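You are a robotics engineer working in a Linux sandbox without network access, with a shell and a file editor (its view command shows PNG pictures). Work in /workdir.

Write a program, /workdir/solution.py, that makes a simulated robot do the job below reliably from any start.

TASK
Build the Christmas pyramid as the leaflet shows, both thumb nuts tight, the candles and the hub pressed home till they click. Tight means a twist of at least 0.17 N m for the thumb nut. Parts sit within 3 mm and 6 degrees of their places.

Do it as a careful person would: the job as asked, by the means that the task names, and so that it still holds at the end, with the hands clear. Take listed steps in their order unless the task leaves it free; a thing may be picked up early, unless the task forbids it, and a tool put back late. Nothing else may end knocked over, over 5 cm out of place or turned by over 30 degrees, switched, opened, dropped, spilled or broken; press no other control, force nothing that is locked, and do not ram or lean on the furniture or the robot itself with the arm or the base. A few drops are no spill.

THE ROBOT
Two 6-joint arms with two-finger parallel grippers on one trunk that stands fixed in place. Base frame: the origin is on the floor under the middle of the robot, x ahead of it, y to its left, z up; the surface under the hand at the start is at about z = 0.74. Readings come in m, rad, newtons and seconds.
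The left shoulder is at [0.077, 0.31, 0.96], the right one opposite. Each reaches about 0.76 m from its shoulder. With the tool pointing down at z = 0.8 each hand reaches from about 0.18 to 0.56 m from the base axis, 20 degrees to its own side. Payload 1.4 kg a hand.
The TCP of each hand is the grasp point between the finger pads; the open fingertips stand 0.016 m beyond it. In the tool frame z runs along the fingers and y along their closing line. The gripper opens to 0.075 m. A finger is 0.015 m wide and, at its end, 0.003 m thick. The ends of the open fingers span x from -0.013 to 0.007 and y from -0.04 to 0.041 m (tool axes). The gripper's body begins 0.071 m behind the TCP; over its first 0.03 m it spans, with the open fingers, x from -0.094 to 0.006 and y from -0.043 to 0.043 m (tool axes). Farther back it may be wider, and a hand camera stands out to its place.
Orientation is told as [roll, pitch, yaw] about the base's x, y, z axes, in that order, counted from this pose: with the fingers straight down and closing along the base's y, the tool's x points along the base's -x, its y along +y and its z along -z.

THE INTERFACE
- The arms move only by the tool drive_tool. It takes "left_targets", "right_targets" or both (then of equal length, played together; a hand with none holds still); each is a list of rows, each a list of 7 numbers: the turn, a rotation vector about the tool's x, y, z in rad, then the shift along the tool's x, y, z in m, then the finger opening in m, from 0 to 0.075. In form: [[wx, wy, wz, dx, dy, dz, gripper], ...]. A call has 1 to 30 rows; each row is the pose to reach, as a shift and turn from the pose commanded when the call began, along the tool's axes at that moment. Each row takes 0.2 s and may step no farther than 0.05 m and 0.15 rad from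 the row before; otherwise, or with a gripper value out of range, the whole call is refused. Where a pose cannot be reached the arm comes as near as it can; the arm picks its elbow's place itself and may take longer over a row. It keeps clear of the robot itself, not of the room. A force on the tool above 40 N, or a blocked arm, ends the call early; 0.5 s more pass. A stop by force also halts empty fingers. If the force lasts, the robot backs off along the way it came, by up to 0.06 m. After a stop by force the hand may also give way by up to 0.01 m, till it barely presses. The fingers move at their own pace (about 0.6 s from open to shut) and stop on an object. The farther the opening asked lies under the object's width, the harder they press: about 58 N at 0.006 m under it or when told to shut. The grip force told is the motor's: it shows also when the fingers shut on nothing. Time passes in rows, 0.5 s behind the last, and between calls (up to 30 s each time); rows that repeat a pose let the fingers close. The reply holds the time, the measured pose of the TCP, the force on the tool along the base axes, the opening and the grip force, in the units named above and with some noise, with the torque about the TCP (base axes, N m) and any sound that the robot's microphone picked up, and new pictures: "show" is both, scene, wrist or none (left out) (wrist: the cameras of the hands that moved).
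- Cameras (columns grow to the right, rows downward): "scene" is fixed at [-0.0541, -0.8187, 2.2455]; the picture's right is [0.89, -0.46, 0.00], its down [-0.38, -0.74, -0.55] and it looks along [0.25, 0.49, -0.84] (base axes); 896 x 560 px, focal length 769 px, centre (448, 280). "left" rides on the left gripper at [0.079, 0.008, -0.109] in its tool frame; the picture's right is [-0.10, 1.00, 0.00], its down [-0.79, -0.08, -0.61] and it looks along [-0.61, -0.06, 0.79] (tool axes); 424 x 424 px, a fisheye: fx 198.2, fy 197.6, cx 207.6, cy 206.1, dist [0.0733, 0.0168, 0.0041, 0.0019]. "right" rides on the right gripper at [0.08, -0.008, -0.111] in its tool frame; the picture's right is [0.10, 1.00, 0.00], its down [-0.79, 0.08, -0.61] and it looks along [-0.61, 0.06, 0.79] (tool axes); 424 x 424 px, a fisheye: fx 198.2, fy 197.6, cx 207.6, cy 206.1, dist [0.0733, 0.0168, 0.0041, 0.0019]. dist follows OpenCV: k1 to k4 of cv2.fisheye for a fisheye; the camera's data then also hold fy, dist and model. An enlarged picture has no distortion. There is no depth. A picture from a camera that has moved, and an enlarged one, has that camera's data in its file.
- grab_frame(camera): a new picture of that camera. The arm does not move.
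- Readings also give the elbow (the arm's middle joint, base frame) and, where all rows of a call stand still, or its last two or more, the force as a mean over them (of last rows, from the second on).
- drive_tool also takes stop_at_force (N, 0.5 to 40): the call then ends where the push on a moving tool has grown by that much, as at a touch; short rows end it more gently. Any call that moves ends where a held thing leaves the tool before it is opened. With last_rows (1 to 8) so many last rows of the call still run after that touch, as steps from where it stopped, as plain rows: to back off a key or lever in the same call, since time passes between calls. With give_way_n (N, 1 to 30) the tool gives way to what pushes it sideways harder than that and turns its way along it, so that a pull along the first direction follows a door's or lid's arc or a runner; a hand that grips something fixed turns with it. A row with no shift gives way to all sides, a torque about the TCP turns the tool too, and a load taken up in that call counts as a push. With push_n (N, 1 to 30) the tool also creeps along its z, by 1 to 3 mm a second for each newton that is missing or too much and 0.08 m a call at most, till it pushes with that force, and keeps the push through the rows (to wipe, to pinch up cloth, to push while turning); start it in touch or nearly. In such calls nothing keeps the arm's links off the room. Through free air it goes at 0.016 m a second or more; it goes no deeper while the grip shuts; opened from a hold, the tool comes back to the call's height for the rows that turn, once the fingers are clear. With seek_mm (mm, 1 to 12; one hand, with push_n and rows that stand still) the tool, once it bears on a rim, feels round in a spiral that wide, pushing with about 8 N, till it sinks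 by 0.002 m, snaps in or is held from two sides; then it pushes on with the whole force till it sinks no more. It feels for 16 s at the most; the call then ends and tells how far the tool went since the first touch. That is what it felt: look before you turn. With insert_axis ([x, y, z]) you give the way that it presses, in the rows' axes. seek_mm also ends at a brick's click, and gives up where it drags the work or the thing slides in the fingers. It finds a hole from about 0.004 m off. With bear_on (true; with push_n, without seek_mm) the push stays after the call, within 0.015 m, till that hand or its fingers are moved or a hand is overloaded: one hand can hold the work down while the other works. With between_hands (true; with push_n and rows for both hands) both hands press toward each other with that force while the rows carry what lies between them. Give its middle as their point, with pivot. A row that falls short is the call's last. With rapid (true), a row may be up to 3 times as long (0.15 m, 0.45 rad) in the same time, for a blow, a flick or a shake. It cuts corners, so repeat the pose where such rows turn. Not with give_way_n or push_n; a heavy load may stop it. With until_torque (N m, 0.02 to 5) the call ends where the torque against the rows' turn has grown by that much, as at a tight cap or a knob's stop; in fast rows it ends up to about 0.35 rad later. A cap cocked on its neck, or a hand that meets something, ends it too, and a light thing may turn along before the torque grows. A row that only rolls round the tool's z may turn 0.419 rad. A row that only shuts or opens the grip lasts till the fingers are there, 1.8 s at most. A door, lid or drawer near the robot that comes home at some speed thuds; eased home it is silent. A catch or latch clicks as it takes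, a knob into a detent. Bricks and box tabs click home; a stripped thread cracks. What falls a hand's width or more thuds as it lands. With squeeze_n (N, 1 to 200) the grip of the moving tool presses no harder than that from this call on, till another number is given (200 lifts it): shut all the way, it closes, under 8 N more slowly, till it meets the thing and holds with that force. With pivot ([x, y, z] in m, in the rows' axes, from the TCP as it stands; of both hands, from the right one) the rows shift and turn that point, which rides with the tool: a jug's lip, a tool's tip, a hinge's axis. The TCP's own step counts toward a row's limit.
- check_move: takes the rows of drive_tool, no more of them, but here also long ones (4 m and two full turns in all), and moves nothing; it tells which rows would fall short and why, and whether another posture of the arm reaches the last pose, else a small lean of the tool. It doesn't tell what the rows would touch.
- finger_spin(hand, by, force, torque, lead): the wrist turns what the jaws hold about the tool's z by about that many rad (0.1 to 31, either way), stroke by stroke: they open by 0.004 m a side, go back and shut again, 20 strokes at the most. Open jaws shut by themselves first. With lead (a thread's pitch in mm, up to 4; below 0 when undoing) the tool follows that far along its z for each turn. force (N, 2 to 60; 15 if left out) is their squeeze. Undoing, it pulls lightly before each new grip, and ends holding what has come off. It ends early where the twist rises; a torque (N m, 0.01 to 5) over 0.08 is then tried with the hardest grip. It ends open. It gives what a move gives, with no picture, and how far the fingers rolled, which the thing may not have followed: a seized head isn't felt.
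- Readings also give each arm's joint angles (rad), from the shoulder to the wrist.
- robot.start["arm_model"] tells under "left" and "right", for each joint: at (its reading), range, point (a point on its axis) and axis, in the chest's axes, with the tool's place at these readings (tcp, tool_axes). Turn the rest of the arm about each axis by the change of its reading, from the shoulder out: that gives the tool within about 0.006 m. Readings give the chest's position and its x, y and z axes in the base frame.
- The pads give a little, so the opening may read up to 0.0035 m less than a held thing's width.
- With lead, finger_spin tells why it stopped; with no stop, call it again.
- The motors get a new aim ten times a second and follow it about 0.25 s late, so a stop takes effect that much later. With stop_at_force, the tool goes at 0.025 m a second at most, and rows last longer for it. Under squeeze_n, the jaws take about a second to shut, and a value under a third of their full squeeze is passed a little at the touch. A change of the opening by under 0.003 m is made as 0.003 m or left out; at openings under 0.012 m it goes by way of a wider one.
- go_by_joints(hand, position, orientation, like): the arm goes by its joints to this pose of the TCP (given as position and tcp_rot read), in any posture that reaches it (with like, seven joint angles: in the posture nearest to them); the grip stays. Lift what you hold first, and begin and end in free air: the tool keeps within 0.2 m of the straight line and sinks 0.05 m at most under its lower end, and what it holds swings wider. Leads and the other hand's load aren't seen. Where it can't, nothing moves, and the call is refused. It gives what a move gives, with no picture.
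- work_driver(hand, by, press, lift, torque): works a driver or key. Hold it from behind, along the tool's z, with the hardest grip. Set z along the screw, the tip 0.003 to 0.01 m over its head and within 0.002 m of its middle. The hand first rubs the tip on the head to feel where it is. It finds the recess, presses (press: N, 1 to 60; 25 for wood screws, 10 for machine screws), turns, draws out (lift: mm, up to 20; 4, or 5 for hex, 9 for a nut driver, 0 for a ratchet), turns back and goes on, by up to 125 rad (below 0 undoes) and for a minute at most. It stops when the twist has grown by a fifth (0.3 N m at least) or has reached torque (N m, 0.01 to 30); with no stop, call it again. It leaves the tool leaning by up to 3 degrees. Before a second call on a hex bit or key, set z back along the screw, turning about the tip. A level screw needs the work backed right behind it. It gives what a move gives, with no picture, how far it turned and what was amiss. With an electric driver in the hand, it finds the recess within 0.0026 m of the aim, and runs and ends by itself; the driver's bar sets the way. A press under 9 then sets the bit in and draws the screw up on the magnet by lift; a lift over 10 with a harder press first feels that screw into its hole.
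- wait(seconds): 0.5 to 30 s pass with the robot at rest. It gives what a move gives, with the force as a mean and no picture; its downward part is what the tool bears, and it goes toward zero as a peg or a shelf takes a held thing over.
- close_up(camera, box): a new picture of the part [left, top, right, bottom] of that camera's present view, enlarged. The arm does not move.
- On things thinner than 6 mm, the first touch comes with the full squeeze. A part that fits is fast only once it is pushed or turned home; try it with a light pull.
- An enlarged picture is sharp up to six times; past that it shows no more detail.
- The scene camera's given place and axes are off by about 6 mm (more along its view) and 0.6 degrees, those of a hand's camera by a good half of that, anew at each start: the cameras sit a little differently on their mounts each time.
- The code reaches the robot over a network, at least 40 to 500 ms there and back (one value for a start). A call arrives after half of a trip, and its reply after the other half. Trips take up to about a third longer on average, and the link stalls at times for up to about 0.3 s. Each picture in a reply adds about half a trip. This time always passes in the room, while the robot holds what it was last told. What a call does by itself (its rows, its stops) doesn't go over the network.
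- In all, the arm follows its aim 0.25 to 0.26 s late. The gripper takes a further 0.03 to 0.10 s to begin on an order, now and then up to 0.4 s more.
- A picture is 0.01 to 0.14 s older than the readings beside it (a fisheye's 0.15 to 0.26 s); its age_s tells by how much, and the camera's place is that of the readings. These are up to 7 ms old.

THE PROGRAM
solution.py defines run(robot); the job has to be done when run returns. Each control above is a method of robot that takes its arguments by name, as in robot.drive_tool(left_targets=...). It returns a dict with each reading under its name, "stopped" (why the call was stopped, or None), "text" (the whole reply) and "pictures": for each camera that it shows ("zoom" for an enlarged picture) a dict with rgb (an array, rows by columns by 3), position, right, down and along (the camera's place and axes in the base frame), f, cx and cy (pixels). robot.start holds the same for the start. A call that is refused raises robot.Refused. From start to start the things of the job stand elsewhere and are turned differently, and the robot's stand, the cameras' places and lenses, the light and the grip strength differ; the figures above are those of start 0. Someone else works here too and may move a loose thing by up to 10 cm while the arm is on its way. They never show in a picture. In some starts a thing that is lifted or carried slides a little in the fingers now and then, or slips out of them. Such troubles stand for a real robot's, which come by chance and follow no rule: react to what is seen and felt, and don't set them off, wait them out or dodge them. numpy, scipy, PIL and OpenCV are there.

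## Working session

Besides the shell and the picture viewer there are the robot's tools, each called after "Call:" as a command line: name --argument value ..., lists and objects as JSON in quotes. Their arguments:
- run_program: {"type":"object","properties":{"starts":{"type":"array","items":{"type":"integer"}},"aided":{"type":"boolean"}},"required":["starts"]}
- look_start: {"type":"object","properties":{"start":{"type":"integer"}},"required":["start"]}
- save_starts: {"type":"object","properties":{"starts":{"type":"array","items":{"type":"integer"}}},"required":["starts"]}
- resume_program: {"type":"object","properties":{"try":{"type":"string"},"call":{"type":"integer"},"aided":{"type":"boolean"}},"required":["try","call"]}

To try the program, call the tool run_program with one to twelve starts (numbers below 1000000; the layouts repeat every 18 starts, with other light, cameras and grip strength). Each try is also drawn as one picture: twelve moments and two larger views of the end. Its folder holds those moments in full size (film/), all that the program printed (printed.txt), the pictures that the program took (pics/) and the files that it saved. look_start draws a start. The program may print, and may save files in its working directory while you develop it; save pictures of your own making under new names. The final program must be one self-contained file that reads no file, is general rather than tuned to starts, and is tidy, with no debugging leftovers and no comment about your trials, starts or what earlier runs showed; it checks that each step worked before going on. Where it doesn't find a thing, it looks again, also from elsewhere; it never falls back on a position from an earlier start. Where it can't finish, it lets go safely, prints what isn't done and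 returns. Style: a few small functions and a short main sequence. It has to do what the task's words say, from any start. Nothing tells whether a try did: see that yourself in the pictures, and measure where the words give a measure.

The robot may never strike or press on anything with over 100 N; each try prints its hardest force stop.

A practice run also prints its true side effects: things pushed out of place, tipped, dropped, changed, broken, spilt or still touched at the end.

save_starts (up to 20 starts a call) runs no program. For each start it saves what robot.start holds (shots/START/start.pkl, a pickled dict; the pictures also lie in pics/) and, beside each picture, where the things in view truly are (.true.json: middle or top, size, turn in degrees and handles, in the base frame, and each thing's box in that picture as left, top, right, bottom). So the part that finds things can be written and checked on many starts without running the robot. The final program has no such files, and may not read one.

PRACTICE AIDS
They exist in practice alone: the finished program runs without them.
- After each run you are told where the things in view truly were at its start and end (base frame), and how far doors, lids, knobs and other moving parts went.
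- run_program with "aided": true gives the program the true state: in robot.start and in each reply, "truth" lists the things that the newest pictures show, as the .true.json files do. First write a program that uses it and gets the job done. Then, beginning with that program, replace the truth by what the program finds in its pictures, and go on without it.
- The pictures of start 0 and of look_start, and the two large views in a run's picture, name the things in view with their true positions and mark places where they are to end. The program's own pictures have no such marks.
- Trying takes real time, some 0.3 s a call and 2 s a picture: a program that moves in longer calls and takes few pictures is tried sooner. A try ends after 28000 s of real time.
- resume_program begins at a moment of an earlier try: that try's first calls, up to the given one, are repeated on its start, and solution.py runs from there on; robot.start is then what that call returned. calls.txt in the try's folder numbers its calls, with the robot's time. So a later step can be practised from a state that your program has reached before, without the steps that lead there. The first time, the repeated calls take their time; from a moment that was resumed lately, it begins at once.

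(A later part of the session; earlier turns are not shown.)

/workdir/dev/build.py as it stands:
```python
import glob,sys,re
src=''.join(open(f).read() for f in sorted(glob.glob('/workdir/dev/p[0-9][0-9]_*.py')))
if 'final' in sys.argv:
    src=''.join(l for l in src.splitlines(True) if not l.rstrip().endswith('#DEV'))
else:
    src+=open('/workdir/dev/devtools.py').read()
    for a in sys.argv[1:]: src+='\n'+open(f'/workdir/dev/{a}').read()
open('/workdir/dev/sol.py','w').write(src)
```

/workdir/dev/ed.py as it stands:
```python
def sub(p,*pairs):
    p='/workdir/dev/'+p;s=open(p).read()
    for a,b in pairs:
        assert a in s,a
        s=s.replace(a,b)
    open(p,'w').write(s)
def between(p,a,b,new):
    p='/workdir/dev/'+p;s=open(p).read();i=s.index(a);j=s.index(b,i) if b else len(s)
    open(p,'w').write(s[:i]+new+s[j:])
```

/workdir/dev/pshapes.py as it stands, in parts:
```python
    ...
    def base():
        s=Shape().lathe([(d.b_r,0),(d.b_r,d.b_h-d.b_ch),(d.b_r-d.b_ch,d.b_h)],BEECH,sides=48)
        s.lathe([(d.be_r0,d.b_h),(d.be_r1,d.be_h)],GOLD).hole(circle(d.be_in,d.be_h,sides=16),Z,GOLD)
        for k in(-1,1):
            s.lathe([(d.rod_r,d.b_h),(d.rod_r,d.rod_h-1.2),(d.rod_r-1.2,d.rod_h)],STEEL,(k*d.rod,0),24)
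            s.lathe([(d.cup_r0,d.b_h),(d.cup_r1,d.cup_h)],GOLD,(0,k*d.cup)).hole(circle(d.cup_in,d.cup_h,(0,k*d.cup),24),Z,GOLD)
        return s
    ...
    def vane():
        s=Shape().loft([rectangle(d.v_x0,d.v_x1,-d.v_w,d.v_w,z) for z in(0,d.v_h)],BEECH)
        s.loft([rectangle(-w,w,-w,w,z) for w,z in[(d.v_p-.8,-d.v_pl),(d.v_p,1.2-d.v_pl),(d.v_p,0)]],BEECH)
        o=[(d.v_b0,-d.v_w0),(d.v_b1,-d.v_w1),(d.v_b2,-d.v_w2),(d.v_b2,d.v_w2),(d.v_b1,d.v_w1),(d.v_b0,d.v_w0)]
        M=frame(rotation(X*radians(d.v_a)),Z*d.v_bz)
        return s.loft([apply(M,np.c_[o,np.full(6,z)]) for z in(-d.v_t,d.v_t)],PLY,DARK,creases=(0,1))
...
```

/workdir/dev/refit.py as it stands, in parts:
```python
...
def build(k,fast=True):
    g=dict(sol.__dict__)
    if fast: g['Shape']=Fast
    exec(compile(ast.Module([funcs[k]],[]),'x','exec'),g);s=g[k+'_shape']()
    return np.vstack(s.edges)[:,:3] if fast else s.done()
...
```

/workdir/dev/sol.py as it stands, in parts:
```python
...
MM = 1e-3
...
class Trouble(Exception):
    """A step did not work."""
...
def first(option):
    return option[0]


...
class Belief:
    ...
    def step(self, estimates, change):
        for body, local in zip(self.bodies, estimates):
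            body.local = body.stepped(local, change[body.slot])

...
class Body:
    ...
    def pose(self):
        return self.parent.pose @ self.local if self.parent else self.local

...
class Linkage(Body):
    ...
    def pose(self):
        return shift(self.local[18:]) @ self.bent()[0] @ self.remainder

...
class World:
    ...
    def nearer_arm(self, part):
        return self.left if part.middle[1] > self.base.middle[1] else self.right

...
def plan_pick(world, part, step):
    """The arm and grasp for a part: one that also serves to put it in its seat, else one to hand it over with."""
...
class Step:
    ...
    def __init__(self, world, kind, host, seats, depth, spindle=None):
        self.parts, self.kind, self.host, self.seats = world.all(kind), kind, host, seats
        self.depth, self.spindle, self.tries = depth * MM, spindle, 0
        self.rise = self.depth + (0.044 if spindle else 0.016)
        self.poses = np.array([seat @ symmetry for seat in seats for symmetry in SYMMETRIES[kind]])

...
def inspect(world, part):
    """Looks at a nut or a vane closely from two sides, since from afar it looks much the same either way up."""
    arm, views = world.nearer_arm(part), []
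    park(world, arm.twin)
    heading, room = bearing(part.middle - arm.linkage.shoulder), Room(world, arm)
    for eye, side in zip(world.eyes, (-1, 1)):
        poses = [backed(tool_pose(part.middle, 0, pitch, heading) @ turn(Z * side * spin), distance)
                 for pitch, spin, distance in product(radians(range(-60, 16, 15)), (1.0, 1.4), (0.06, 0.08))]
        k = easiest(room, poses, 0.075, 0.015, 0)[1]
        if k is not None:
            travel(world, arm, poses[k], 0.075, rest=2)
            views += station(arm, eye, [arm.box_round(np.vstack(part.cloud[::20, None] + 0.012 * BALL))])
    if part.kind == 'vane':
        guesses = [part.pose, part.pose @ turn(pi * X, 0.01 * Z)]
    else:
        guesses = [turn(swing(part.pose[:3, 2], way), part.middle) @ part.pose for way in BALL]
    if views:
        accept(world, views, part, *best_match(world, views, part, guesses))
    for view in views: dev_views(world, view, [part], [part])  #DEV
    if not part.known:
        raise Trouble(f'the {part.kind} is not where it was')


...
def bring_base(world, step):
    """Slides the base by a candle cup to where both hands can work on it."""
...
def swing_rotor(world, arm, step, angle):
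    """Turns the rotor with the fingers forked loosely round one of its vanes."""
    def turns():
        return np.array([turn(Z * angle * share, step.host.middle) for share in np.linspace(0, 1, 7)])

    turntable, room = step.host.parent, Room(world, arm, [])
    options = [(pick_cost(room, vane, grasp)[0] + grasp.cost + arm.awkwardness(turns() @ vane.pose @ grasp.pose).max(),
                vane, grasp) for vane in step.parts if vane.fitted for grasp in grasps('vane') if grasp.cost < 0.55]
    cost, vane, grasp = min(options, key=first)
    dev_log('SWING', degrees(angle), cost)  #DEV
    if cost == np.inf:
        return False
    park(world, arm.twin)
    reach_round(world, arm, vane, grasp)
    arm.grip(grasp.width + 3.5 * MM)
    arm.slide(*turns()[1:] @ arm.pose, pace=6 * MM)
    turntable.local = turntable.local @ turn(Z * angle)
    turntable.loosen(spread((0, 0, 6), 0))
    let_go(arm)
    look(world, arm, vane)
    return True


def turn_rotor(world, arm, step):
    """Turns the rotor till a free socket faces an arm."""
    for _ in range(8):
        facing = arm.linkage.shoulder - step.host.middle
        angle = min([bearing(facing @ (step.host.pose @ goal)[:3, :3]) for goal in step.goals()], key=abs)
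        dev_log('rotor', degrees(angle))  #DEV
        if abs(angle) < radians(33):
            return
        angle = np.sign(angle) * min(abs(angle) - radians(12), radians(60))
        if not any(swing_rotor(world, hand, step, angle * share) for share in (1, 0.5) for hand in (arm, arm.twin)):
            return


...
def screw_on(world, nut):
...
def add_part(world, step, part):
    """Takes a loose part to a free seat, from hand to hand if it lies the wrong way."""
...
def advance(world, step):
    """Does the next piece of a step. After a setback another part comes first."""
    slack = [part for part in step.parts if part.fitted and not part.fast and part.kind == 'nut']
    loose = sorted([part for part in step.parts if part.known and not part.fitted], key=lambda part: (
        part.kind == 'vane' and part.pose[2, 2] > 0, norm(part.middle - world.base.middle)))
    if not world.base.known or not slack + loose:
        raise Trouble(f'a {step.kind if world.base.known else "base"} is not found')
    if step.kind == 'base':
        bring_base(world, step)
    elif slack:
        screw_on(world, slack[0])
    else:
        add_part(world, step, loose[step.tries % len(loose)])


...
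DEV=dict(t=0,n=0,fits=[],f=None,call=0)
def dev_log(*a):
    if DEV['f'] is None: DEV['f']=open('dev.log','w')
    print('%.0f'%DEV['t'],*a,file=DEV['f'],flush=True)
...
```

```bash
cd /workdir/dev; cat > /tmp/e11.py <<'EOF'
from ed import *
sub('p11_regrasp.py',
 ("    cost, vane, grasp = min(options, key=first)\n", "    cost, vane, grasp = min(options, key=first, default=(np.inf, None, None))\n"),
 ('''def turn_rotor(world, arm, step):
    """Turns the rotor till a free socket faces an arm."""
    for _ in range(8):
        facing = arm.linkage.shoulder - step.host.middle
''', '''def turn_rotor(world, arm, step, point, tolerance):
    """Turns the rotor till a free socket faces a point."""
    for _ in range(8):
        facing = point - step.host.middle
'''),
 ("        if abs(angle) < radians(33):\n", "        if abs(angle) < tolerance:\n"),
 ("min(abs(angle) - radians(12), radians(60))", "min(abs(angle) - tolerance / 3, radians(60))"))
open('p11_regrasp.py','a').write('''

def plan_vane(world, vane, step):
    """Plans a vane's pick with a free socket facing the arm or, if blades are then in the way, facing the vane."""
    arm = world.nearer_arm(vane)
    turn_rotor(world, arm, step, arm.linkage.shoulder, radians(33))
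    inspect(world, vane)
    with suppress(Trouble):
        return plan_pick(world, vane, step)
    dev_log('UNCOVER')  #DEV
    turn_rotor(world, arm, step, vane.middle, radians(14))
    return plan_pick(world, vane, step)
''')
sub('p13_main.py',
 ("""    if part.kind == 'vane':
        turn_rotor(world, world.nearer_arm(part), step)
    if part.kind in ('nut', 'vane'):
        inspect(world, part)
    arm, grasp = plan_pick(world, part, step)
""", """    if part.kind == 'nut':
        inspect(world, part)
    arm, grasp = plan_vane(world, part, step) if part.kind == 'vane' else plan_pick(world, part, step)
"""),
 ("""        add_part(world, step, loose[step.tries % len(loose)])
""", """        step.skip += 1
        add_part(world, step, loose[(step.skip - 1) % len(loose)])
        step.skip = 0
"""),
 ('"""Does the next piece of a step. After a setback another part comes first."""', '"""Does the next piece of a step. Right after a setback another part comes first."""'))
sub('p10_work.py', ("        self.depth, self.spindle, self.tries = depth * MM, spindle, 0\n", "        self.depth, self.spindle, self.tries, self.skip = depth * MM, spindle, 0, 0\n"))
EOF
PYTHONPATH=/workdir/dev python3 /tmp/e11.py; cat > x13.py <<'EOF'
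def advance(world, step):
    slack = [part for part in step.parts if part.fitted and not part.fast and part.kind == 'nut']
    loose = sorted([part for part in step.parts if part.known and not part.fitted], key=lambda part: (
        part.kind == 'vane' and part.pose[2, 2] > 0, (-1 if part.kind == 'vane' else 1) * norm(part.middle - world.base.middle)))
    if not world.base.known or not slack + loose:
        raise Trouble(f'a {step.kind if world.base.known else "base"} is not found')
    if step.kind == 'base':
        bring_base(world, step)
    elif slack:
        screw_on(world, slack[0])
    else:
        step.skip += 1
        add_part(world, step, loose[(step.skip - 1) % len(loose)])
        step.skip = 0
EOF
python3 build.py x13.py && cp sol.py ../solution.py; cd ..; python3 -c "import solution; print('ok')"
python3 -c "print([(s,s%18) for s in (135,141,142,143,145,147,150,153,158,160,168,176)])"
```

```text
ok
[(135, 9), (141, 15), (142, 16), (143, 17), (145, 1), (147, 3), (150, 6), (153, 9), (158, 14), (160, 16), (168, 6), (176, 14)]
```

Call:
run_program --starts '[135,141,142,143,145,147,150,153,158,160,168,176]'

```text
start 135: the program ran to its end; ended at 1855 s after 1236 calls; force stops 0; side effects: none; picture: runs/041_start135/film.png
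truly, at the start (base frame, m): pyramid base middle [0.478, 0.098, 0.802], turned 94.0 degrees; turntable middle [0.535, 0.355, 0.813], turned -90.0 degrees; column middle [0.497, 0.25, 0.789], turned -90.0 degrees; column middle [0.563, 0.25, 0.789], turned -90.0 degrees; cross bar middle [0.367, 0.429, 0.758], turned 73.0 degrees; vane middle [0.349, -0.116, 0.762], turned -91.0 degrees; vane middle [0.329, -0.305, 0.751], turned 14.0 degrees; vane middle [0.417, -0.118, 0.762], turned -91.0 degrees; vane middle [0.415, -0.22, 0.762], turned -91.0 degrees; vane middle [0.485, -0.119, 0.762], turned -91.0 degrees; vane middle [0.483, -0.221, 0.762], turned -91.0 degrees; thumb nut middle [0.577, -0.117, 0.768], turned 141.0 degrees; battery candle middle [0.425, 0.35, 0.776], turned -90.0 degrees; thumb nut middle [0.557, -0.157, 0.768], turned -91.0 degrees; battery candle middle [0.425, 0.27, 0.776], turned -90.0 degrees; vane hub middle [0.553, -0.228, 0.781], turned -91.0 degrees
truly, at the end (base frame, m): pyramid base middle [0.352, 0.028, 0.802], turned 74.0 degrees; turntable middle [0.352, 0.028, 0.825], turned -4.0 degrees; column middle [0.369, 0.088, 0.799], turned -124.0 degrees; column middle [0.336, -0.031, 0.799], turned -111.0 degrees; cross bar middle [0.352, 0.029, 0.847], turned -106.0 degrees; vane middle [0.341, 0.087, 0.903], turned 101.0 degrees; vane middle [0.37, 0.31, 0.763], turned 3.0 degrees; vane middle [0.307, -0.012, 0.903], turned -139.0 degrees; vane middle [0.398, 0.068, 0.903], turned 41.0 degrees; vane middle [0.364, -0.032, 0.903], turned -79.0 degrees; vane middle [0.408, 0.006, 0.904], turned -23.0 degrees; thumb nut middle [0.336, -0.031, 0.864], turned -56.0 degrees; battery candle middle [0.412, 0.011, 0.791], turned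 -142.0 degrees; thumb nut middle [0.369, 0.088, 0.864], turned 83.0 degrees; battery candle middle [0.293, 0.045, 0.791], turned 130.0 degrees; vane hub middle [0.352, 0.028, 0.905], turned 101.0 degrees
Setback: the vane is not seen where it should be.
Setback: a vane is not found.
Setback: a vane is not found.
Setback: the vane is not where it was.
Setback: the vane is not seen where it should be.
Not done: vane

start 141: the program ran to its end; ended at 1591 s after 1000 calls; force stops 0; side effects: none; picture: runs/041_start141/film.png
truly, at the start (base frame, m): pyramid base middle [0.501, 0.07, 0.802], turned -21.0 degrees; turntable middle [0.535, 0.355, 0.813], turned -90.0 degrees; column middle [0.497, 0.25, 0.789], turned -90.0 degrees; column middle [0.563, 0.25, 0.789], turned -90.0 degrees; cross bar middle [0.334, 0.354, 0.761], turned -84.0 degrees; vane middle [0.337, -0.074, 0.762], turned -123.0 degrees; vane middle [0.349, -0.222, 0.762], turned -90.0 degrees; vane middle [0.417, -0.12, 0.762], turned -90.0 degrees; vane middle [0.417, -0.222, 0.762], turned -90.0 degrees; vane middle [0.485, -0.12, 0.762], turned -90.0 degrees; vane middle [0.485, -0.222, 0.762], turned -90.0 degrees; thumb nut middle [0.589, -0.289, 0.753], turned -32.0 degrees; battery candle middle [0.425, 0.35, 0.776], turned -90.0 degrees; thumb nut middle [0.637, -0.148, 0.752], turned 14.0 degrees; battery candle middle [0.425, 0.27, 0.776], turned -90.0 degrees; vane hub middle [0.555, -0.228, 0.781], turned -90.0 degrees
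truly, at the end (base frame, m): pyramid base middle [0.351, 0.058, 0.802], turned 74.0 degrees; turntable middle [0.351, 0.058, 0.825], turned 104.0 degrees; column middle [0.367, 0.118, 0.799], turned 172.0 degrees; column middle [0.335, -0.001, 0.799], turned -113.0 degrees; cross bar middle [0.35, 0.058, 0.847], turned 74.0 degrees; vane middle [0.298, 0.028, 0.903], turned -150.0 degrees; vane middle [0.404, 0.088, 0.903], turned 30.0 degrees; vane middle [0.351, -0.003, 0.903], turned -90.0 degrees; vane middle [0.351, 0.118, 0.903], turned 90.0 degrees; vane middle [0.403, 0.027, 0.903], turned -30.0 degrees; vane middle [0.299, 0.088, 0.903], turned 150.0 degrees; thumb nut middle [0.334, -0.002, 0.864], turned 137.0 degrees; battery candle middle [0.411, 0.041, 0.791], turned -49.0 degrees; thumb nut middle [0.368, 0.118, 0.864], turned 173.0 degrees; battery candle middle [0.291, 0.075, 0.791], turned 134.0 degrees; vane hub middle [0.351, 0.058, 0.905], turned -150.0 degrees
Setback: the nut is not seen where it should be.
The pyramid is built.

start 142: the program ran to its end; ended at 1714 s after 985 calls; force stops 0; side effects: none; picture: runs/041_start142/film.png
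truly, at the start (base frame, m): pyramid base middle [0.49, 0.089, 0.802], turned -177.0 degrees; turntable middle [0.585, 0.405, 0.813], turned -90.0 degrees; column middle [0.547, 0.3, 0.789], turned -90.0 degrees; column middle [0.613, 0.3, 0.789], turned -90.0 degrees; cross bar middle [0.4, 0.424, 0.761], turned -67.0 degrees; vane middle [0.381, -0.099, 0.762], turned -87.0 degrees; vane middle [0.386, -0.201, 0.762], turned -87.0 degrees; vane middle [0.449, -0.095, 0.762], turned -87.0 degrees; vane middle [0.454, -0.197, 0.762], turned -87.0 degrees; vane middle [0.517, -0.092, 0.762], turned -87.0 degrees; vane middle [0.522, -0.194, 0.762], turned -87.0 degrees; thumb nut middle [0.679, -0.063, 0.753], turned 72.0 degrees; battery candle middle [0.475, 0.4, 0.776], turned -90.0 degrees; thumb nut middle [0.612, -0.128, 0.768], turned 74.0 degrees; battery candle middle [0.475, 0.32, 0.776], turned -90.0 degrees; vane hub middle [0.627, -0.226, 0.781], turned -140.0 degrees
truly, at the end (base frame, m): pyramid base middle [0.403, 0.052, 0.802], turned -106.0 degrees; turntable middle [0.403, 0.052, 0.825], turned 118.0 degrees; column middle [0.42, 0.111, 0.799], turned -130.0 degrees; column middle [0.386, -0.007, 0.799], turned -143.0 degrees; cross bar middle [0.402, 0.053, 0.847], turned -107.0 degrees; vane middle [0.349, 0.024, 0.903], turned -152.0 degrees; vane middle [0.456, 0.08, 0.903], turned 28.0 degrees; vane middle [0.401, -0.009, 0.903], turned -92.0 degrees; vane middle [0.405, 0.112, 0.903], turned 88.0 degrees; vane middle [0.454, 0.02, 0.903], turned -32.0 degrees; vane middle [0.352, 0.084, 0.903], turned 148.0 degrees; thumb nut middle [0.42, 0.111, 0.864], turned -141.0 degrees; battery candle middle [0.462, 0.034, 0.791], turned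 -163.0 degrees; thumb nut middle [0.385, -0.007, 0.864], turned -128.0 degrees; battery candle middle [0.343, 0.07, 0.791], turned 91.0 degrees; vane hub middle [0.403, 0.052, 0.905], turned 148.0 degrees
Setback: the nut is not where it was.
The pyramid is built.

start 143: the program ran to its end; ended at 1670 s after 1052 calls; force stops 2, the hardest at 40 N; side effects: none; picture: runs/041_start143/film.png
truly, at the start (base frame, m): pyramid base middle [0.454, 0.009, 0.802], turned 112.0 degrees; turntable middle [0.509, 0.395, 0.807], turned 73.0 degrees; column middle [0.467, 0.201, 0.789], turned -89.0 degrees; column middle [0.533, 0.202, 0.789], turned -89.0 degrees; cross bar middle [0.321, 0.259, 0.761], turned -89.0 degrees; vane middle [0.302, -0.186, 0.762], turned -90.0 degrees; vane middle [0.303, -0.288, 0.762], turned -90.0 degrees; vane middle [0.37, -0.186, 0.762], turned -90.0 degrees; vane middle [0.371, -0.288, 0.762], turned -90.0 degrees; vane middle [0.438, -0.185, 0.762], turned -90.0 degrees; vane middle [0.439, -0.287, 0.762], turned -90.0 degrees; thumb nut middle [0.585, -0.103, 0.753], turned 133.0 degrees; battery candle middle [0.394, 0.3, 0.776], turned -89.0 degrees; thumb nut middle [0.498, -0.179, 0.768], turned 165.0 degrees; battery candle middle [0.395, 0.22, 0.776], turned -89.0 degrees; vane hub middle [0.564, -0.311, 0.776], turned -11.0 degrees
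truly, at the end (base frame, m): pyramid base middle [0.364, -0.008, 0.802], turned 73.0 degrees; turntable middle [0.364, -0.007, 0.825], turned 176.0 degrees; column middle [0.382, 0.051, 0.799], turned -141.0 degrees; column middle [0.346, -0.067, 0.799], turned -157.0 degrees; cross bar middle [0.364, -0.007, 0.847], turned -107.0 degrees; vane middle [0.36, -0.068, 0.903], turned -94.0 degrees; vane middle [0.315, 0.027, 0.903], turned 146.0 degrees; vane middle [0.31, -0.033, 0.903], turned -154.0 degrees; vane middle [0.414, -0.042, 0.903], turned -35.0 degrees; vane middle [0.419, 0.019, 0.903], turned 25.0 degrees; vane middle [0.369, 0.053, 0.903], turned 86.0 degrees; thumb nut middle [0.382, 0.052, 0.864], turned 4.0 degrees; battery candle middle [0.424, -0.025, 0.791], turned -140.0 degrees; thumb nut middle [0.346, -0.067, 0.864], turned 5.0 degrees; battery candle middle [0.305, 0.01, 0.791], turned -172.0 degrees; vane hub middle [0.364, -0.007, 0.905], turned -155.0 degrees
Setback: the nut is not seen where it should be.
Setback: the right hand was stopped: stopped in row 4 (right hand): the force on the tool passed its limit at 40 N (the readings are from after the stop); the commanded pose is now the measured one.
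Setback: the hub is not seen where it should be.
The pyramid is built.

start 145: the program ran to its end; ended at 1733 s after 920 calls; force stops 0; side effects: none; picture: runs/041_start145/film.png
truly, at the start (base frame, m): pyramid base middle [0.529, 0.034, 0.802], turned -25.0 degrees; turntable middle [0.551, 0.395, 0.806], turned -36.0 degrees; column middle [0.513, 0.199, 0.789], turned -91.0 degrees; column middle [0.579, 0.198, 0.789], turned -91.0 degrees; cross bar middle [0.355, 0.276, 0.761], turned -68.0 degrees; vane middle [0.349, -0.17, 0.762], turned -90.0 degrees; vane middle [0.607, -0.171, 0.75], turned 81.0 degrees; vane middle [0.417, -0.17, 0.762], turned -90.0 degrees; vane middle [0.417, -0.272, 0.762], turned -90.0 degrees; vane middle [0.476, -0.133, 0.762], turned -76.0 degrees; vane middle [0.485, -0.272, 0.762], turned -90.0 degrees; thumb nut middle [0.353, -0.261, 0.768], turned -106.0 degrees; battery candle middle [0.443, 0.3, 0.776], turned -91.0 degrees; thumb nut middle [0.547, -0.172, 0.768], turned -2.0 degrees; battery candle middle [0.441, 0.22, 0.776], turned -91.0 degrees; vane hub middle [0.583, -0.309, 0.781], turned -121.0 degrees
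truly, at the end (base frame, m): pyramid base middle [0.352, 0.011, 0.802], turned -108.0 degrees; turntable middle [0.352, 0.01, 0.825], turned 76.0 degrees; column middle [0.371, 0.069, 0.799], turned -131.0 degrees; column middle [0.333, -0.048, 0.799], turned -130.0 degrees; cross bar middle [0.352, 0.011, 0.847], turned -108.0 degrees; vane middle [0.322, -0.042, 0.903], turned -120.0 degrees; vane middle [0.291, 0.011, 0.903], turned -180.0 degrees; vane middle [0.412, 0.011, 0.903], turned 0.0 degrees; vane middle [0.383, -0.042, 0.903], turned -60.0 degrees; vane middle [0.321, 0.063, 0.903], turned 120.0 degrees; battery candle middle [0.411, -0.009, 0.791], turned -160.0 degrees; thumb nut middle [0.333, -0.048, 0.864], turned 149.0 degrees; battery candle middle [0.293, 0.03, 0.791], turned 129.0 degrees; vane hub middle [0.352, 0.01, 0.905], turned 120.0 degrees; parts board middle [0.472, 0.26, 0.748], turned -91.0 degrees; parts board middle [0.456, -0.22, 0.748], turned -90.0 degrees
The pyramid is built.

start 147: the program ran to its end; ended at 1332 s after 876 calls; force stops 0; side effects: none; picture: runs/041_start147/film.png
truly, at the start (base frame, m): pyramid base middle [0.418, 0.013, 0.802], turned -91.0 degrees; turntable middle [0.535, 0.305, 0.813], turned -90.0 degrees; column middle [0.497, 0.2, 0.789], turned -90.0 degrees; column middle [0.563, 0.2, 0.789], turned -90.0 degrees; cross bar middle [0.331, 0.363, 0.761], turned -76.0 degrees; vane middle [0.339, -0.137, 0.762], turned -112.0 degrees; vane middle [0.334, -0.273, 0.762], turned -96.0 degrees; vane middle [0.412, -0.178, 0.762], turned -96.0 degrees; vane middle [0.402, -0.28, 0.762], turned -96.0 degrees; vane middle [0.48, -0.185, 0.762], turned -96.0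 degrees; vane middle [0.47, -0.287, 0.762], turned -96.0 degrees; thumb nut middle [0.541, -0.148, 0.768], turned -141.0 degrees; battery candle middle [0.425, 0.3, 0.776], turned -90.0 degrees; thumb nut middle [0.586, -0.209, 0.768], turned -104.0 degrees; battery candle middle [0.425, 0.22, 0.776], turned -90.0 degrees; vane hub middle [0.574, -0.314, 0.781], turned -110.0 degrees
truly, at the end (base frame, m): pyramid base middle [0.353, 0.031, 0.802], turned -107.0 degrees; turntable middle [0.352, 0.031, 0.825], turned 102.0 degrees; column middle [0.371, 0.09, 0.799], turned -114.0 degrees; column middle [0.335, -0.028, 0.799], turned -125.0 degrees; cross bar middle [0.352, 0.031, 0.847], turned -107.0 degrees; vane middle [0.293, 0.02, 0.903], turned -169.0 degrees; vane middle [0.412, 0.042, 0.903], turned 11.0 degrees; vane middle [0.332, -0.026, 0.903], turned -109.0 degrees; vane middle [0.372, 0.088, 0.903], turned 71.0 degrees; vane middle [0.392, -0.015, 0.903], turned -49.0 degrees; vane middle [0.313, 0.077, 0.903], turned 131.0 degrees; thumb nut middle [0.334, -0.028, 0.864], turned 26.0 degrees; battery candle middle [0.412, 0.013, 0.791], turned -146.0 degrees; thumb nut middle [0.371, 0.09, 0.864], turned 91.0 degrees; battery candle middle [0.293, 0.049, 0.791], turned 127.0 degrees; vane hub middle [0.352, 0.031, 0.905], turned -169.0 degrees
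The pyramid is built.

start 150: the program ran to its end; ended at 1759 s after 1034 calls; force stops 0; side effects: none; picture: runs/041_start150/film.png
truly, at the start (base frame, m): pyramid base middle [0.452, 0.12, 0.802], turned 150.0 degrees; turntable middle [0.573, 0.396, 0.813], turned -90.0 degrees; column middle [0.536, 0.291, 0.789], turned -90.0 degrees; column middle [0.602, 0.291, 0.789], turned -90.0 degrees; cross bar middle [0.391, 0.458, 0.76], turned 69.0 degrees; vane middle [0.397, -0.075, 0.762], turned -94.0 degrees; vane middle [0.39, -0.177, 0.762], turned -94.0 degrees; vane middle [0.465, -0.08, 0.762], turned -94.0 degrees; vane middle [0.458, -0.181, 0.762], turned -94.0 degrees; vane middle [0.533, -0.084, 0.762], turned -94.0 degrees; vane middle [0.525, -0.186, 0.762], turned -94.0 degrees; thumb nut middle [0.632, 0.004, 0.752], turned -37.0 degrees; battery candle middle [0.463, 0.39, 0.776], turned -90.0 degrees; thumb nut middle [0.672, -0.141, 0.752], turned 54.0 degrees; battery candle middle [0.464, 0.31, 0.776], turned -90.0 degrees; vane hub middle [0.652, -0.192, 0.775], turned -165.0 degrees
truly, at the end (base frame, m): pyramid base middle [0.409, 0.075, 0.802], turned 73.0 degrees; turntable middle [0.409, 0.075, 0.825], turned -65.0 degrees; column middle [0.428, 0.133, 0.799], turned -139.0 degrees; column middle [0.391, 0.016, 0.799], turned -127.0 degrees; cross bar middle [0.409, 0.075, 0.847], turned -107.0 degrees; vane middle [0.388, 0.018, 0.903], turned -110.0 degrees; vane middle [0.43, 0.131, 0.903], turned 70.0 degrees; vane middle [0.349, 0.065, 0.903], turned -170.0 degrees; vane middle [0.469, 0.085, 0.903], turned 10.0 degrees; vane middle [0.371, 0.121, 0.903], turned 130.0 degrees; vane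 middle [0.448, 0.028, 0.903], turned -50.0 degrees; thumb nut middle [0.391, 0.015, 0.864], turned 77.0 degrees; battery candle middle [0.468, 0.056, 0.791], turned -150.0 degrees; thumb nut middle [0.428, 0.134, 0.864], turned -23.0 degrees; battery candle middle [0.35, 0.093, 0.791], turned -135.0 degrees; vane hub middle [0.409, 0.075, 0.905], turned -170.0 degrees
Setback: the nut is not seen where it should be.
The pyramid is built.

start 153: the program ran to its end; ended at 1473 s after 943 calls; force stops 0; side effects: none; picture: runs/041_start153/film.png
truly, at the start (base frame, m): pyramid base middle [0.478, 0.098, 0.802], turned 94.0 degrees; turntable middle [0.535, 0.355, 0.813], turned -90.0 degrees; column middle [0.497, 0.25, 0.789], turned -90.0 degrees; column middle [0.563, 0.25, 0.789], turned -90.0 degrees; cross bar middle [0.367, 0.429, 0.758], turned 73.0 degrees; vane middle [0.349, -0.116, 0.762], turned -91.0 degrees; vane middle [0.329, -0.305, 0.751], turned 14.0 degrees; vane middle [0.417, -0.118, 0.762], turned -91.0 degrees; vane middle [0.415, -0.22, 0.762], turned -91.0 degrees; vane middle [0.485, -0.119, 0.762], turned -91.0 degrees; vane middle [0.483, -0.221, 0.762], turned -91.0 degrees; thumb nut middle [0.577, -0.117, 0.768], turned 141.0 degrees; battery candle middle [0.425, 0.35, 0.776], turned -90.0 degrees; thumb nut middle [0.557, -0.157, 0.768], turned -91.0 degrees; battery candle middle [0.425, 0.27, 0.776], turned -90.0 degrees; vane hub middle [0.553, -0.228, 0.781], turned -91.0 degrees
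truly, at the end (base frame, m): pyramid base middle [0.348, 0.037, 0.802], turned 70.0 degrees; turntable middle [0.348, 0.037, 0.825], turned 141.0 degrees; column middle [0.369, 0.095, 0.799], turned -119.0 degrees; column middle [0.327, -0.021, 0.799], turned -164.0 degrees; cross bar middle [0.347, 0.038, 0.847], turned -110.0 degrees; vane middle [0.395, -0.001, 0.903], turned -38.0 degrees; vane middle [0.3, 0.074, 0.903], turned 142.0 degrees; vane middle [0.357, 0.096, 0.903], turned 82.0 degrees; vane middle [0.292, 0.014, 0.903], turned -158.0 degrees; thumb nut middle [0.327, -0.022, 0.864], turned -64.0 degrees; battery candle middle [0.406, 0.016, 0.791], turned -59.0 degrees; thumb nut middle [0.369, 0.095, 0.864], turned 81.0 degrees; battery candle middle [0.289, 0.057, 0.791], turned 124.0 degrees; parts board middle [0.455, 0.31, 0.748], turned -90.0 degrees; parts board middle [0.456, -0.169, 0.748], turned -92.0 degrees
The pyramid is built.

start 158: the program ran to its end; ended at 1807 s after 957 calls; force stops 0; side effects: none; picture: runs/041_start158/film.png
truly, at the start (base frame, m): pyramid base middle [0.491, 0.032, 0.802], turned -10.0 degrees; turntable middle [0.61, 0.392, 0.807], turned -119.0 degrees; column middle [0.547, 0.2, 0.789], turned -90.0 degrees; column middle [0.613, 0.2, 0.789], turned -90.0 degrees; cross bar middle [0.392, 0.244, 0.761], turned -122.0 degrees; vane middle [0.398, -0.148, 0.762], turned -97.0 degrees; vane middle [0.386, -0.25, 0.762], turned -97.0 degrees; vane middle [0.465, -0.156, 0.762], turned -97.0 degrees; vane middle [0.453, -0.257, 0.762], turned -97.0 degrees; vane middle [0.533, -0.164, 0.762], turned -97.0 degrees; vane middle [0.521, -0.265, 0.762], turned -97.0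 degrees; thumb nut middle [0.685, -0.155, 0.752], turned -7.0 degrees; battery candle middle [0.475, 0.3, 0.776], turned -90.0 degrees; thumb nut middle [0.596, -0.172, 0.768], turned -163.0 degrees; battery candle middle [0.475, 0.22, 0.776], turned -90.0 degrees; vane hub middle [0.642, -0.32, 0.775], turned 6.0 degrees
truly, at the end (base frame, m): pyramid base middle [0.408, -0.009, 0.802], turned -108.0 degrees; turntable middle [0.407, -0.009, 0.825], turned -17.0 degrees; column middle [0.428, 0.049, 0.799], turned -139.0 degrees; column middle [0.389, -0.068, 0.799], turned -132.0 degrees; cross bar middle [0.407, -0.008, 0.847], turned 72.0 degrees; vane middle [0.375, -0.06, 0.903], turned -122.0 degrees; vane middle [0.468, -0.011, 0.903], turned -2.0 degrees; vane middle [0.347, -0.006, 0.903], turned 178.0 degrees; vane middle [0.435, -0.063, 0.903], turned -62.0 degrees; vane middle [0.379, 0.045, 0.903], turned 118.0 degrees; vane middle [0.44, 0.042, 0.903], turned 58.0 degrees; thumb nut middle [0.427, 0.05, 0.864], turned -6.0 degrees; battery candle middle [0.467, -0.029, 0.791], turned -154.0 degrees; thumb nut middle [0.388, -0.068, 0.864], turned -19.0 degrees; battery candle middle [0.349, 0.01, 0.791], turned 47.0 degrees; vane hub middle [0.407, -0.009, 0.905], turned -62.0 degrees
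The pyramid is built.

start 160: the program ran to its end; ended at 1423 s after 898 calls; force stops 0; side effects: none; picture: runs/041_start160/film.png
truly, at the start (base frame, m): pyramid base middle [0.49, 0.089, 0.802], turned -177.0 degrees; turntable middle [0.585, 0.405, 0.813], turned -90.0 degrees; column middle [0.547, 0.3, 0.789], turned -90.0 degrees; column middle [0.613, 0.3, 0.789], turned -90.0 degrees; cross bar middle [0.4, 0.424, 0.761], turned -67.0 degrees; vane middle [0.381, -0.099, 0.762], turned -87.0 degrees; vane middle [0.386, -0.201, 0.762], turned -87.0 degrees; vane middle [0.449, -0.096, 0.762], turned -87.0 degrees; vane middle [0.454, -0.198, 0.762], turned -87.0 degrees; vane middle [0.516, -0.092, 0.762], turned -87.0 degrees; vane middle [0.522, -0.194, 0.762], turned -87.0 degrees; thumb nut middle [0.679, -0.063, 0.753], turned 72.0 degrees; battery candle middle [0.475, 0.4, 0.776], turned -90.0 degrees; thumb nut middle [0.612, -0.128, 0.768], turned 74.0 degrees; battery candle middle [0.475, 0.32, 0.776], turned -90.0 degrees; vane hub middle [0.627, -0.226, 0.781], turned -140.0 degrees
truly, at the end (base frame, m): pyramid base middle [0.398, 0.046, 0.802], turned -108.0 degrees; turntable middle [0.398, 0.047, 0.825], turned 150.0 degrees; column middle [0.417, 0.105, 0.799], turned -140.0 degrees; column middle [0.379, -0.013, 0.799], turned -137.0 degrees; cross bar middle [0.397, 0.047, 0.847], turned 73.0 degrees; vane middle [0.381, -0.012, 0.903], turned -106.0 degrees; vane middle [0.413, 0.105, 0.903], turned 75.0 degrees; vane middle [0.44, 0.004, 0.903], turned -45.0 degrees; vane middle [0.355, 0.089, 0.903], turned 135.0 degrees; vane middle [0.456, 0.062, 0.903], turned 15.0 degrees; vane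 middle [0.339, 0.031, 0.903], turned -165.0 degrees; thumb nut middle [0.416, 0.106, 0.864], turned 142.0 degrees; battery candle middle [0.457, 0.028, 0.791], turned -154.0 degrees; thumb nut middle [0.379, -0.013, 0.864], turned -136.0 degrees; battery candle middle [0.339, 0.065, 0.791], turned 90.0 degrees; vane hub middle [0.398, 0.047, 0.905], turned -165.0 degrees
The pyramid is built.

start 168: the program ran to its end; ended at 1916 s after 993 calls; force stops 0; side effects: none; picture: runs/041_start168/film.png
truly, at the start (base frame, m): pyramid base middle [0.452, 0.12, 0.802], turned 150.0 degrees; turntable middle [0.573, 0.395, 0.813], turned -90.0 degrees; column middle [0.536, 0.29, 0.789], turned -90.0 degrees; column middle [0.602, 0.291, 0.789], turned -90.0 degrees; cross bar middle [0.391, 0.458, 0.76], turned 68.0 degrees; vane middle [0.397, -0.075, 0.762], turned -94.0 degrees; vane middle [0.39, -0.177, 0.762], turned -94.0 degrees; vane middle [0.465, -0.08, 0.762], turned -94.0 degrees; vane middle [0.458, -0.182, 0.762], turned -94.0 degrees; vane middle [0.533, -0.085, 0.762], turned -94.0 degrees; vane middle [0.525, -0.186, 0.762], turned -94.0 degrees; thumb nut middle [0.632, 0.004, 0.752], turned -37.0 degrees; battery candle middle [0.463, 0.39, 0.776], turned -90.0 degrees; thumb nut middle [0.672, -0.142, 0.752], turned 54.0 degrees; battery candle middle [0.464, 0.31, 0.776], turned -90.0 degrees; vane hub middle [0.652, -0.193, 0.775], turned -165.0 degrees
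truly, at the end (base frame, m): pyramid base middle [0.398, 0.08, 0.802], turned 72.0 degrees; turntable middle [0.397, 0.08, 0.825], turned -39.0 degrees; column middle [0.417, 0.139, 0.799], turned -127.0 degrees; column middle [0.379, 0.022, 0.799], turned -123.0 degrees; cross bar middle [0.397, 0.081, 0.847], turned -108.0 degrees; vane middle [0.386, 0.021, 0.903], turned -101.0 degrees; vane middle [0.409, 0.14, 0.903], turned 79.0 degrees; vane middle [0.34, 0.061, 0.903], turned -161.0 degrees; vane middle [0.455, 0.1, 0.903], turned 19.0 degrees; vane middle [0.352, 0.12, 0.903], turned 139.0 degrees; vane middle [0.443, 0.041, 0.903], turned -41.0 degrees; thumb nut middle [0.378, 0.022, 0.864], turned 85.0 degrees; battery candle middle [0.457, 0.061, 0.791], turned -161.0 degrees; thumb nut middle [0.417, 0.139, 0.864], turned -97.0 degrees; battery candle middle [0.339, 0.1, 0.791], turned -146.0 degrees; vane hub middle [0.397, 0.08, 0.905], turned -161.0 degrees
Setback: the nut cannot be handed over.
The pyramid is built.

start 176: the program ran to its end; ended at 1496 s after 970 calls; force stops 0; side effects: none; picture: runs/041_start176/film.png
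truly, at the start (base frame, m): pyramid base middle [0.491, 0.032, 0.802], turned -10.0 degrees; turntable middle [0.61, 0.392, 0.807], turned -119.0 degrees; column middle [0.547, 0.2, 0.789], turned -90.0 degrees; column middle [0.613, 0.2, 0.789], turned -90.0 degrees; cross bar middle [0.392, 0.244, 0.761], turned -122.0 degrees; vane middle [0.398, -0.148, 0.762], turned -97.0 degrees; vane middle [0.386, -0.25, 0.762], turned -97.0 degrees; vane middle [0.465, -0.156, 0.762], turned -97.0 degrees; vane middle [0.453, -0.257, 0.762], turned -97.0 degrees; vane middle [0.533, -0.164, 0.762], turned -97.0 degrees; vane middle [0.521, -0.265, 0.762], turned -97.0 degrees; thumb nut middle [0.685, -0.155, 0.752], turned -7.0 degrees; battery candle middle [0.475, 0.3, 0.776], turned -90.0 degrees; thumb nut middle [0.596, -0.172, 0.768], turned -163.0 degrees; battery candle middle [0.475, 0.22, 0.776], turned -90.0 degrees; vane hub middle [0.642, -0.32, 0.775], turned 6.0 degrees
truly, at the end (base frame, m): pyramid base middle [0.401, 0.008, 0.802], turned -104.0 degrees; turntable middle [0.401, 0.008, 0.825], turned 50.0 degrees; column middle [0.416, 0.068, 0.799], turned -112.0 degrees; column middle [0.387, -0.052, 0.799], turned -117.0 degrees; cross bar middle [0.4, 0.009, 0.847], turned 76.0 degrees; vane middle [0.341, 0.003, 0.903], turned -175.0 degrees; vane middle [0.461, 0.013, 0.903], turned 5.0 degrees; vane middle [0.375, -0.047, 0.903], turned -115.0 degrees; vane middle [0.427, 0.063, 0.903], turned 65.0 degrees; vane middle [0.436, -0.041, 0.903], turned -55.0 degrees; vane middle [0.366, 0.058, 0.903], turned 125.0 degrees; thumb nut middle [0.415, 0.069, 0.864], turned 104.0 degrees; battery candle middle [0.461, -0.006, 0.791], turned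 -138.0 degrees; thumb nut middle [0.386, -0.052, 0.864], turned -4.0 degrees; battery candle middle [0.341, 0.023, 0.791], turned 74.0 degrees; vane hub middle [0.401, 0.008, 0.905], turned 5.0 degrees
Setback: the nut is not where it was.
The pyramid is built.
```

```bash
cd /workdir
cd runs; grep -c UNCOVER 041_start*/dev.log | tr '\n' ' '; echo; n=$(grep -n "TROUBLE" 041_start135/dev.log | head -1 | cut -d: -f1); sed -n "$((n-34)),$((n+14))p" 041_start135/dev.log | grep -v " miss " | cut -c1-190
```

```text
041_start135/dev.log:1 041_start141/dev.log:0 041_start142/dev.log:0 041_start143/dev.log:0 041_start145/dev.log:0 041_start147/dev.log:0 041_start150/dev.log:0 041_start153/dev.log:1 041_start158/dev.log:0 041_start160/dev.log:1 041_start168/dev.log:0 041_start176/dev.log:0 
947 see v117 vane 0.87/132 s0.9 d0.6/0.0
948   drive r 5  at [ 285.8 -300.1  775.7] aim-at [-0.89 -2.49 -0.37] F [-0.5, 1.7, 2.4] w 16.0 0.1 
948 grasp error (-0.5 0.9 1.3 mm | -0.1 -0.0 -0.3 deg)
949   drive r 2 {'squeeze_n': 40} at [ 285.7 -300.1  775.8] aim-at [1.67 1.02 1.07] F [-1.0, 0.6, -0.5] w 5.1 26.1 
951   drive r 7  at [ 287.6 -299.4  806.5] aim-at [2.83 2.19 4.4 ] F [-1.3, 0.9, -3.4] w 4.7 52.0 
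951 see v118 vane 0.88/131 s1.6 d0.7/1.3
951 in hand (0.7 0.7 -1.2 mm | 0.6 0.8 -0.9 deg)
951 put cost inf
951 meeting 2.92 [ 0.38 -0.1   1.02] [0.01 0.38 1.91 0.85 0.23 1.21] [ 0.72  0.37  2.39 -1.16  0.84 -1.95]
951 HAND OVER (8.0 0.0 19.5 mm | 0.0 180.0 0.0 deg)
951 travel right 2 [4. 4.]
960   drive r 42  at [ 343.6 -115.   961.2] aim-at [ 41.37 -12.63  49.03] F [-5.7, 1.2, -1.4] w 4.7 51.8 
963   drive r 42  at [ 384.5 -126.5 1012.5] aim-at [ 0.47 -1.13 -2.27] F [0.2, 0.0, 1.9] w 4.7 52.2 
963 see v119 vane 0.80/128 s4.5 d0.6/0.5
963 travel left 1 [4. 4.]
970   drive l 44  at [500.   70.5 980.1] aim-at [-141.05 -121.87   25.12] F [1.0, 0.0, 0.5] w 19.5 0.2 
973   drive l 44  at [ 362.4  -50.5 1009.3] aim-at [-3.45 -0.87 -4.08] F [-2.3, 1.1, 4.0] w 19.5 0.1 
973 see v120 vane 0.60/107 s3.5 d4.5/0.6
975   drive l 6  at [ 369.5  -71.8 1013.3] aim-at [ 1.58 -2.71 -4.08] F [-3.2, 3.2, 1.4] w 19.5 0.2 
975 see v121 vane 0.53/110 s2.1 d0.8/0.6
976   drive l 5  at [ 371.2  -85.7 1012.7] aim-at [ 1.28 -2.8  -4.5 ] F [-2.1, 3.0, 1.6] w 19.5 0.1 
976 grasp error (0.6 1.1 -0.4 mm | -0.1 0.1 -0.0 deg)
977   drive l 2 {'squeeze_n': 40} at [ 371.7  -85.3 1012.3] aim-at [-0.7  -0.52  1.84] F [-2.1, 2.1, 0.6] w 8.2 39.2 
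979   drive r 2  at [ 383.3 -126.5 1012. ] aim-at [1.27 0.46 2.06] F [-1.4, 0.1, -0.9] w 13.7 0.1 
980   drive r 7  at [ 381.7 -162.1 1021.3] aim-at [ 1.72 -0.93 -1.73] F [-5.4, 4.0, 0.9] w 13.7 0.0 
980 see v122 vane 0.39/44 s0.6 d0.2/0.5
980 TROUBLE the vane is not seen where it should be 
981   drive l 2 {'squeeze_n': 40} at [ 371.8  -85.2 1012.6] aim-at [-0.3  -0.22  1.14] F [0.2, -0.2, 0.9] w 8.2 39.1 
981 IN HAND [ 0.44  0.42  0.17  0.27  0.08  0.05  0.02 -0.02  0.    0.01 -0.   -0.02 -0.07 -0.1  -0.1 ]
981 see v123 vane 0.44/33 s1.3 d2.3/1.7
984   drive l 7  at [ 371.8  -84.7 1042.3] aim-at [-0.15 -0.84  9.42] F [-0.9, 0.1, -3.3] w 8.2 39.2 
984 SET DOWN vane 1 [ 1.   -0.    0.    0.    1.    0.    0.   -0.    1.    0.32  0.32  0.77]
984 travel left 1 [4. 4.]
990   drive l 40  at [410.5 258.5 843.8] aim-at [-78.71  53.62 -21.22] F [0.0, 0.2, -0.9] w 8.2 38.9 
993   drive l 40  at [334.6 310.7 826.5] aim-at [-2.81  1.42 -3.92] F [0.3, -0.1, 2.1] w 8.2 38.9 
995   drive l 9  at [334.9 307.7 786.2] aim-at [-3.13 -0.02 -3.4 ] F [-0.3, 0.9, 2.6] w 8.2 39.3 
996   drive l 2  at [334.  308.  786.1] aim-at [ 1.13 -0.47  1.46] F [-0.9, 0.2, 0.4] w 17.2 0.1 
998   drive l 7  at [335.  307.5 822.2] aim-at [1.94 0.24 6.74] F [0.4, 0.4, -2.5] w 17.2 0.1 
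```

```bash
cd /workdir/runs; n=$(grep -n "TROUBLE" 041_start135/dev.log | head -1 | cut -d: -f1); sed -n "$((n+14)),\$p" 041_start135/dev.log | grep -E "TROUBLE|ACCEPT.*vane|plan|SET DOWN|IN HAND|HAND OVER|JUDGE|LEFT|SAVED|in hand|UNCOVER" | cut -c1-170 | awk '{if ($0 ~ /ACCEPT/) {a++; if (a>24) next}; print}' | head -70
```

```text
1073 ACCEPT False vane 0.53 [366.39 319.53 774.66] [ 0. -0.  1.] 0.58/31 0.44/0
1073 ACCEPT True vane 0.71 [ 487.93 -109.6   762.27] [ 0.03 -0.    1.  ] 0.75/6 0.73/1
1073 ACCEPT True vane 0.70 [ 419.11 -211.67  762.16] [ 0.01 -0.    1.  ] 0.72/0 0.72/0
1073 ACCEPT True vane 0.75 [ 486.78 -212.18  762.51] [ 0.09 -0.    1.  ] 0.80/5 0.77/3
1073 ACCEPT True vane 0.73 [ 419.67 -109.31  762.16] [ 0.01 -0.01  1.  ] 0.76/1 0.75/1
1073 ACCEPT True vane 0.73 [ 351.45 -108.93  762.15] [ 0. -0.  1.] 0.75/1 0.75/0
1073 ACCEPT False vane 0.58 [366.39 319.53 774.66] [ 0. -0.  1.] 0.22/25 0.17/0
1073 ACCEPT False vane 0.58 [366.39 319.53 774.66] [ 0. -0.  1.] 0.22/25 0.17/0
1073 ACCEPT False vane 0.53 [366.39 319.53 774.66] [ 0. -0.  1.] 0.22/25 0.17/0
1073 ACCEPT False vane 0.46 [366.39 319.53 774.66] [ 0. -0.  1.] 0.22/25 0.17/0
1073 ACCEPT False vane 0.38 [366.39 319.53 774.66] [ 0. -0.  1.] 0.22/25 0.17/0
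1073 ACCEPT False vane 0.37 [366.39 319.53 774.66] [ 0. -0.  1.] 0.22/25 0.17/0
1073 ACCEPT False vane 0.34 [366.39 319.53 774.66] [ 0. -0.  1.] 0.22/25 0.17/0
1073 ACCEPT False vane 0.34 [366.39 319.53 774.66] [ 0. -0.  1.] 0.22/25 0.17/0
1073 ACCEPT False vane 0.32 [366.39 319.53 774.66] [ 0. -0.  1.] 0.22/25 0.17/0
1073 ACCEPT False vane 0.27 [366.39 319.53 774.66] [ 0. -0.  1.] 0.22/25 0.17/0
1073 ACCEPT False vane 0.26 [366.39 319.53 774.66] [ 0. -0.  1.] 0.22/25 0.17/0
1073 ACCEPT False vane 0.23 [366.39 319.53 774.66] [ 0. -0.  1.] 0.22/25 0.17/0
1073 ACCEPT False vane 0.15 [366.39 319.53 774.66] [ 0. -0.  1.] 0.22/25 0.17/0
1073 ACCEPT False vane -0.14 [366.39 319.53 774.66] [ 0. -0.  1.] 0.22/25 0.17/0
1073 ACCEPT False vane -0.33 [366.39 319.53 774.66] [ 0. -0.  1.] 0.22/25 0.17/0
1073 ACCEPT False vane -0.34 [366.39 319.53 774.66] [ 0. -0.  1.] 0.22/25 0.17/0
1141 ACCEPT True vane 0.70 [ 487.2  -109.18  763.11] [0.12 0.01 0.99] 0.75/7 0.69/1
1141 ACCEPT True vane 0.77 [ 418.37 -211.18  762.18] [ 0.01 -0.    1.  ] 0.79/1 0.79/0
1141 SAVED call 754 stock
1162 plan vane right 0.58 (10.7 -0.0 19.1 mm | -178.5 0.0 23.5 deg) 
1178 in hand (-0.4 0.1 0.8 mm | 0.3 0.1 -0.2 deg)
1189 JUDGE vane (-0.0 -0.1 1.2 mm | 0.2 2.7 -0.1 deg) True
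1189 LEFT vane True False
1189 SAVED call 778 vane
1213 plan vane right 0.99 (11.2 -0.0 23.1 mm | -178.5 0.0 23.5 deg) 
1229 in hand (0.4 0.1 -0.4 mm | -0.3 -0.3 -0.4 deg)
1242 JUDGE vane (0.2 0.4 1.0 mm | 0.0 2.6 0.2 deg) True
1242 LEFT vane True False
1242 SAVED call 812 vane
1272 plan vane right 1.54 (16.8 -0.0 19.8 mm | -166.3 0.0 68.9 deg) 
1287 in hand (-0.4 0.2 0.5 mm | 0.8 0.4 -1.2 deg)
1302 JUDGE vane (-0.6 0.0 1.1 mm | 0.1 3.1 -0.1 deg) True
1302 LEFT vane True False
1302 SAVED call 846 vane
1342 plan vane right 1.48 (16.8 -0.0 19.8 mm | -166.3 0.0 68.9 deg) 
1358 in hand (-1.0 0.0 -0.3 mm | 0.1 -0.4 -0.0 deg)
1373 JUDGE vane (-0.9 0.2 1.1 mm | 0.2 3.0 0.2 deg) True
1373 LEFT vane True False
1373 SAVED call 889 vane
1404 UNCOVER
1444 plan vane right 1.50 (16.8 -0.0 19.8 mm | -166.3 0.0 68.9 deg) 
1457 in hand (-2.4 0.2 -1.7 mm | 0.4 -0.3 -0.3 deg)
1472 JUDGE vane (-1.2 -0.1 0.9 mm | -0.2 2.9 0.3 deg) True
1472 LEFT vane True False
1472 SAVED call 944 vane
1472 TROUBLE a vane is not found 
1608 SAVED call 1065 stock
1608 TROUBLE a vane is not found 
1683 SAVED call 1132 stock
1745 TROUBLE the vane is not where it was 
1816 SAVED call 1225 stock
1837 plan vane left 13.62 (8.0 0.0 19.5 mm | 0.0 180.0 0.0 deg) True
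1850 TROUBLE the vane is not seen where it should be 
```

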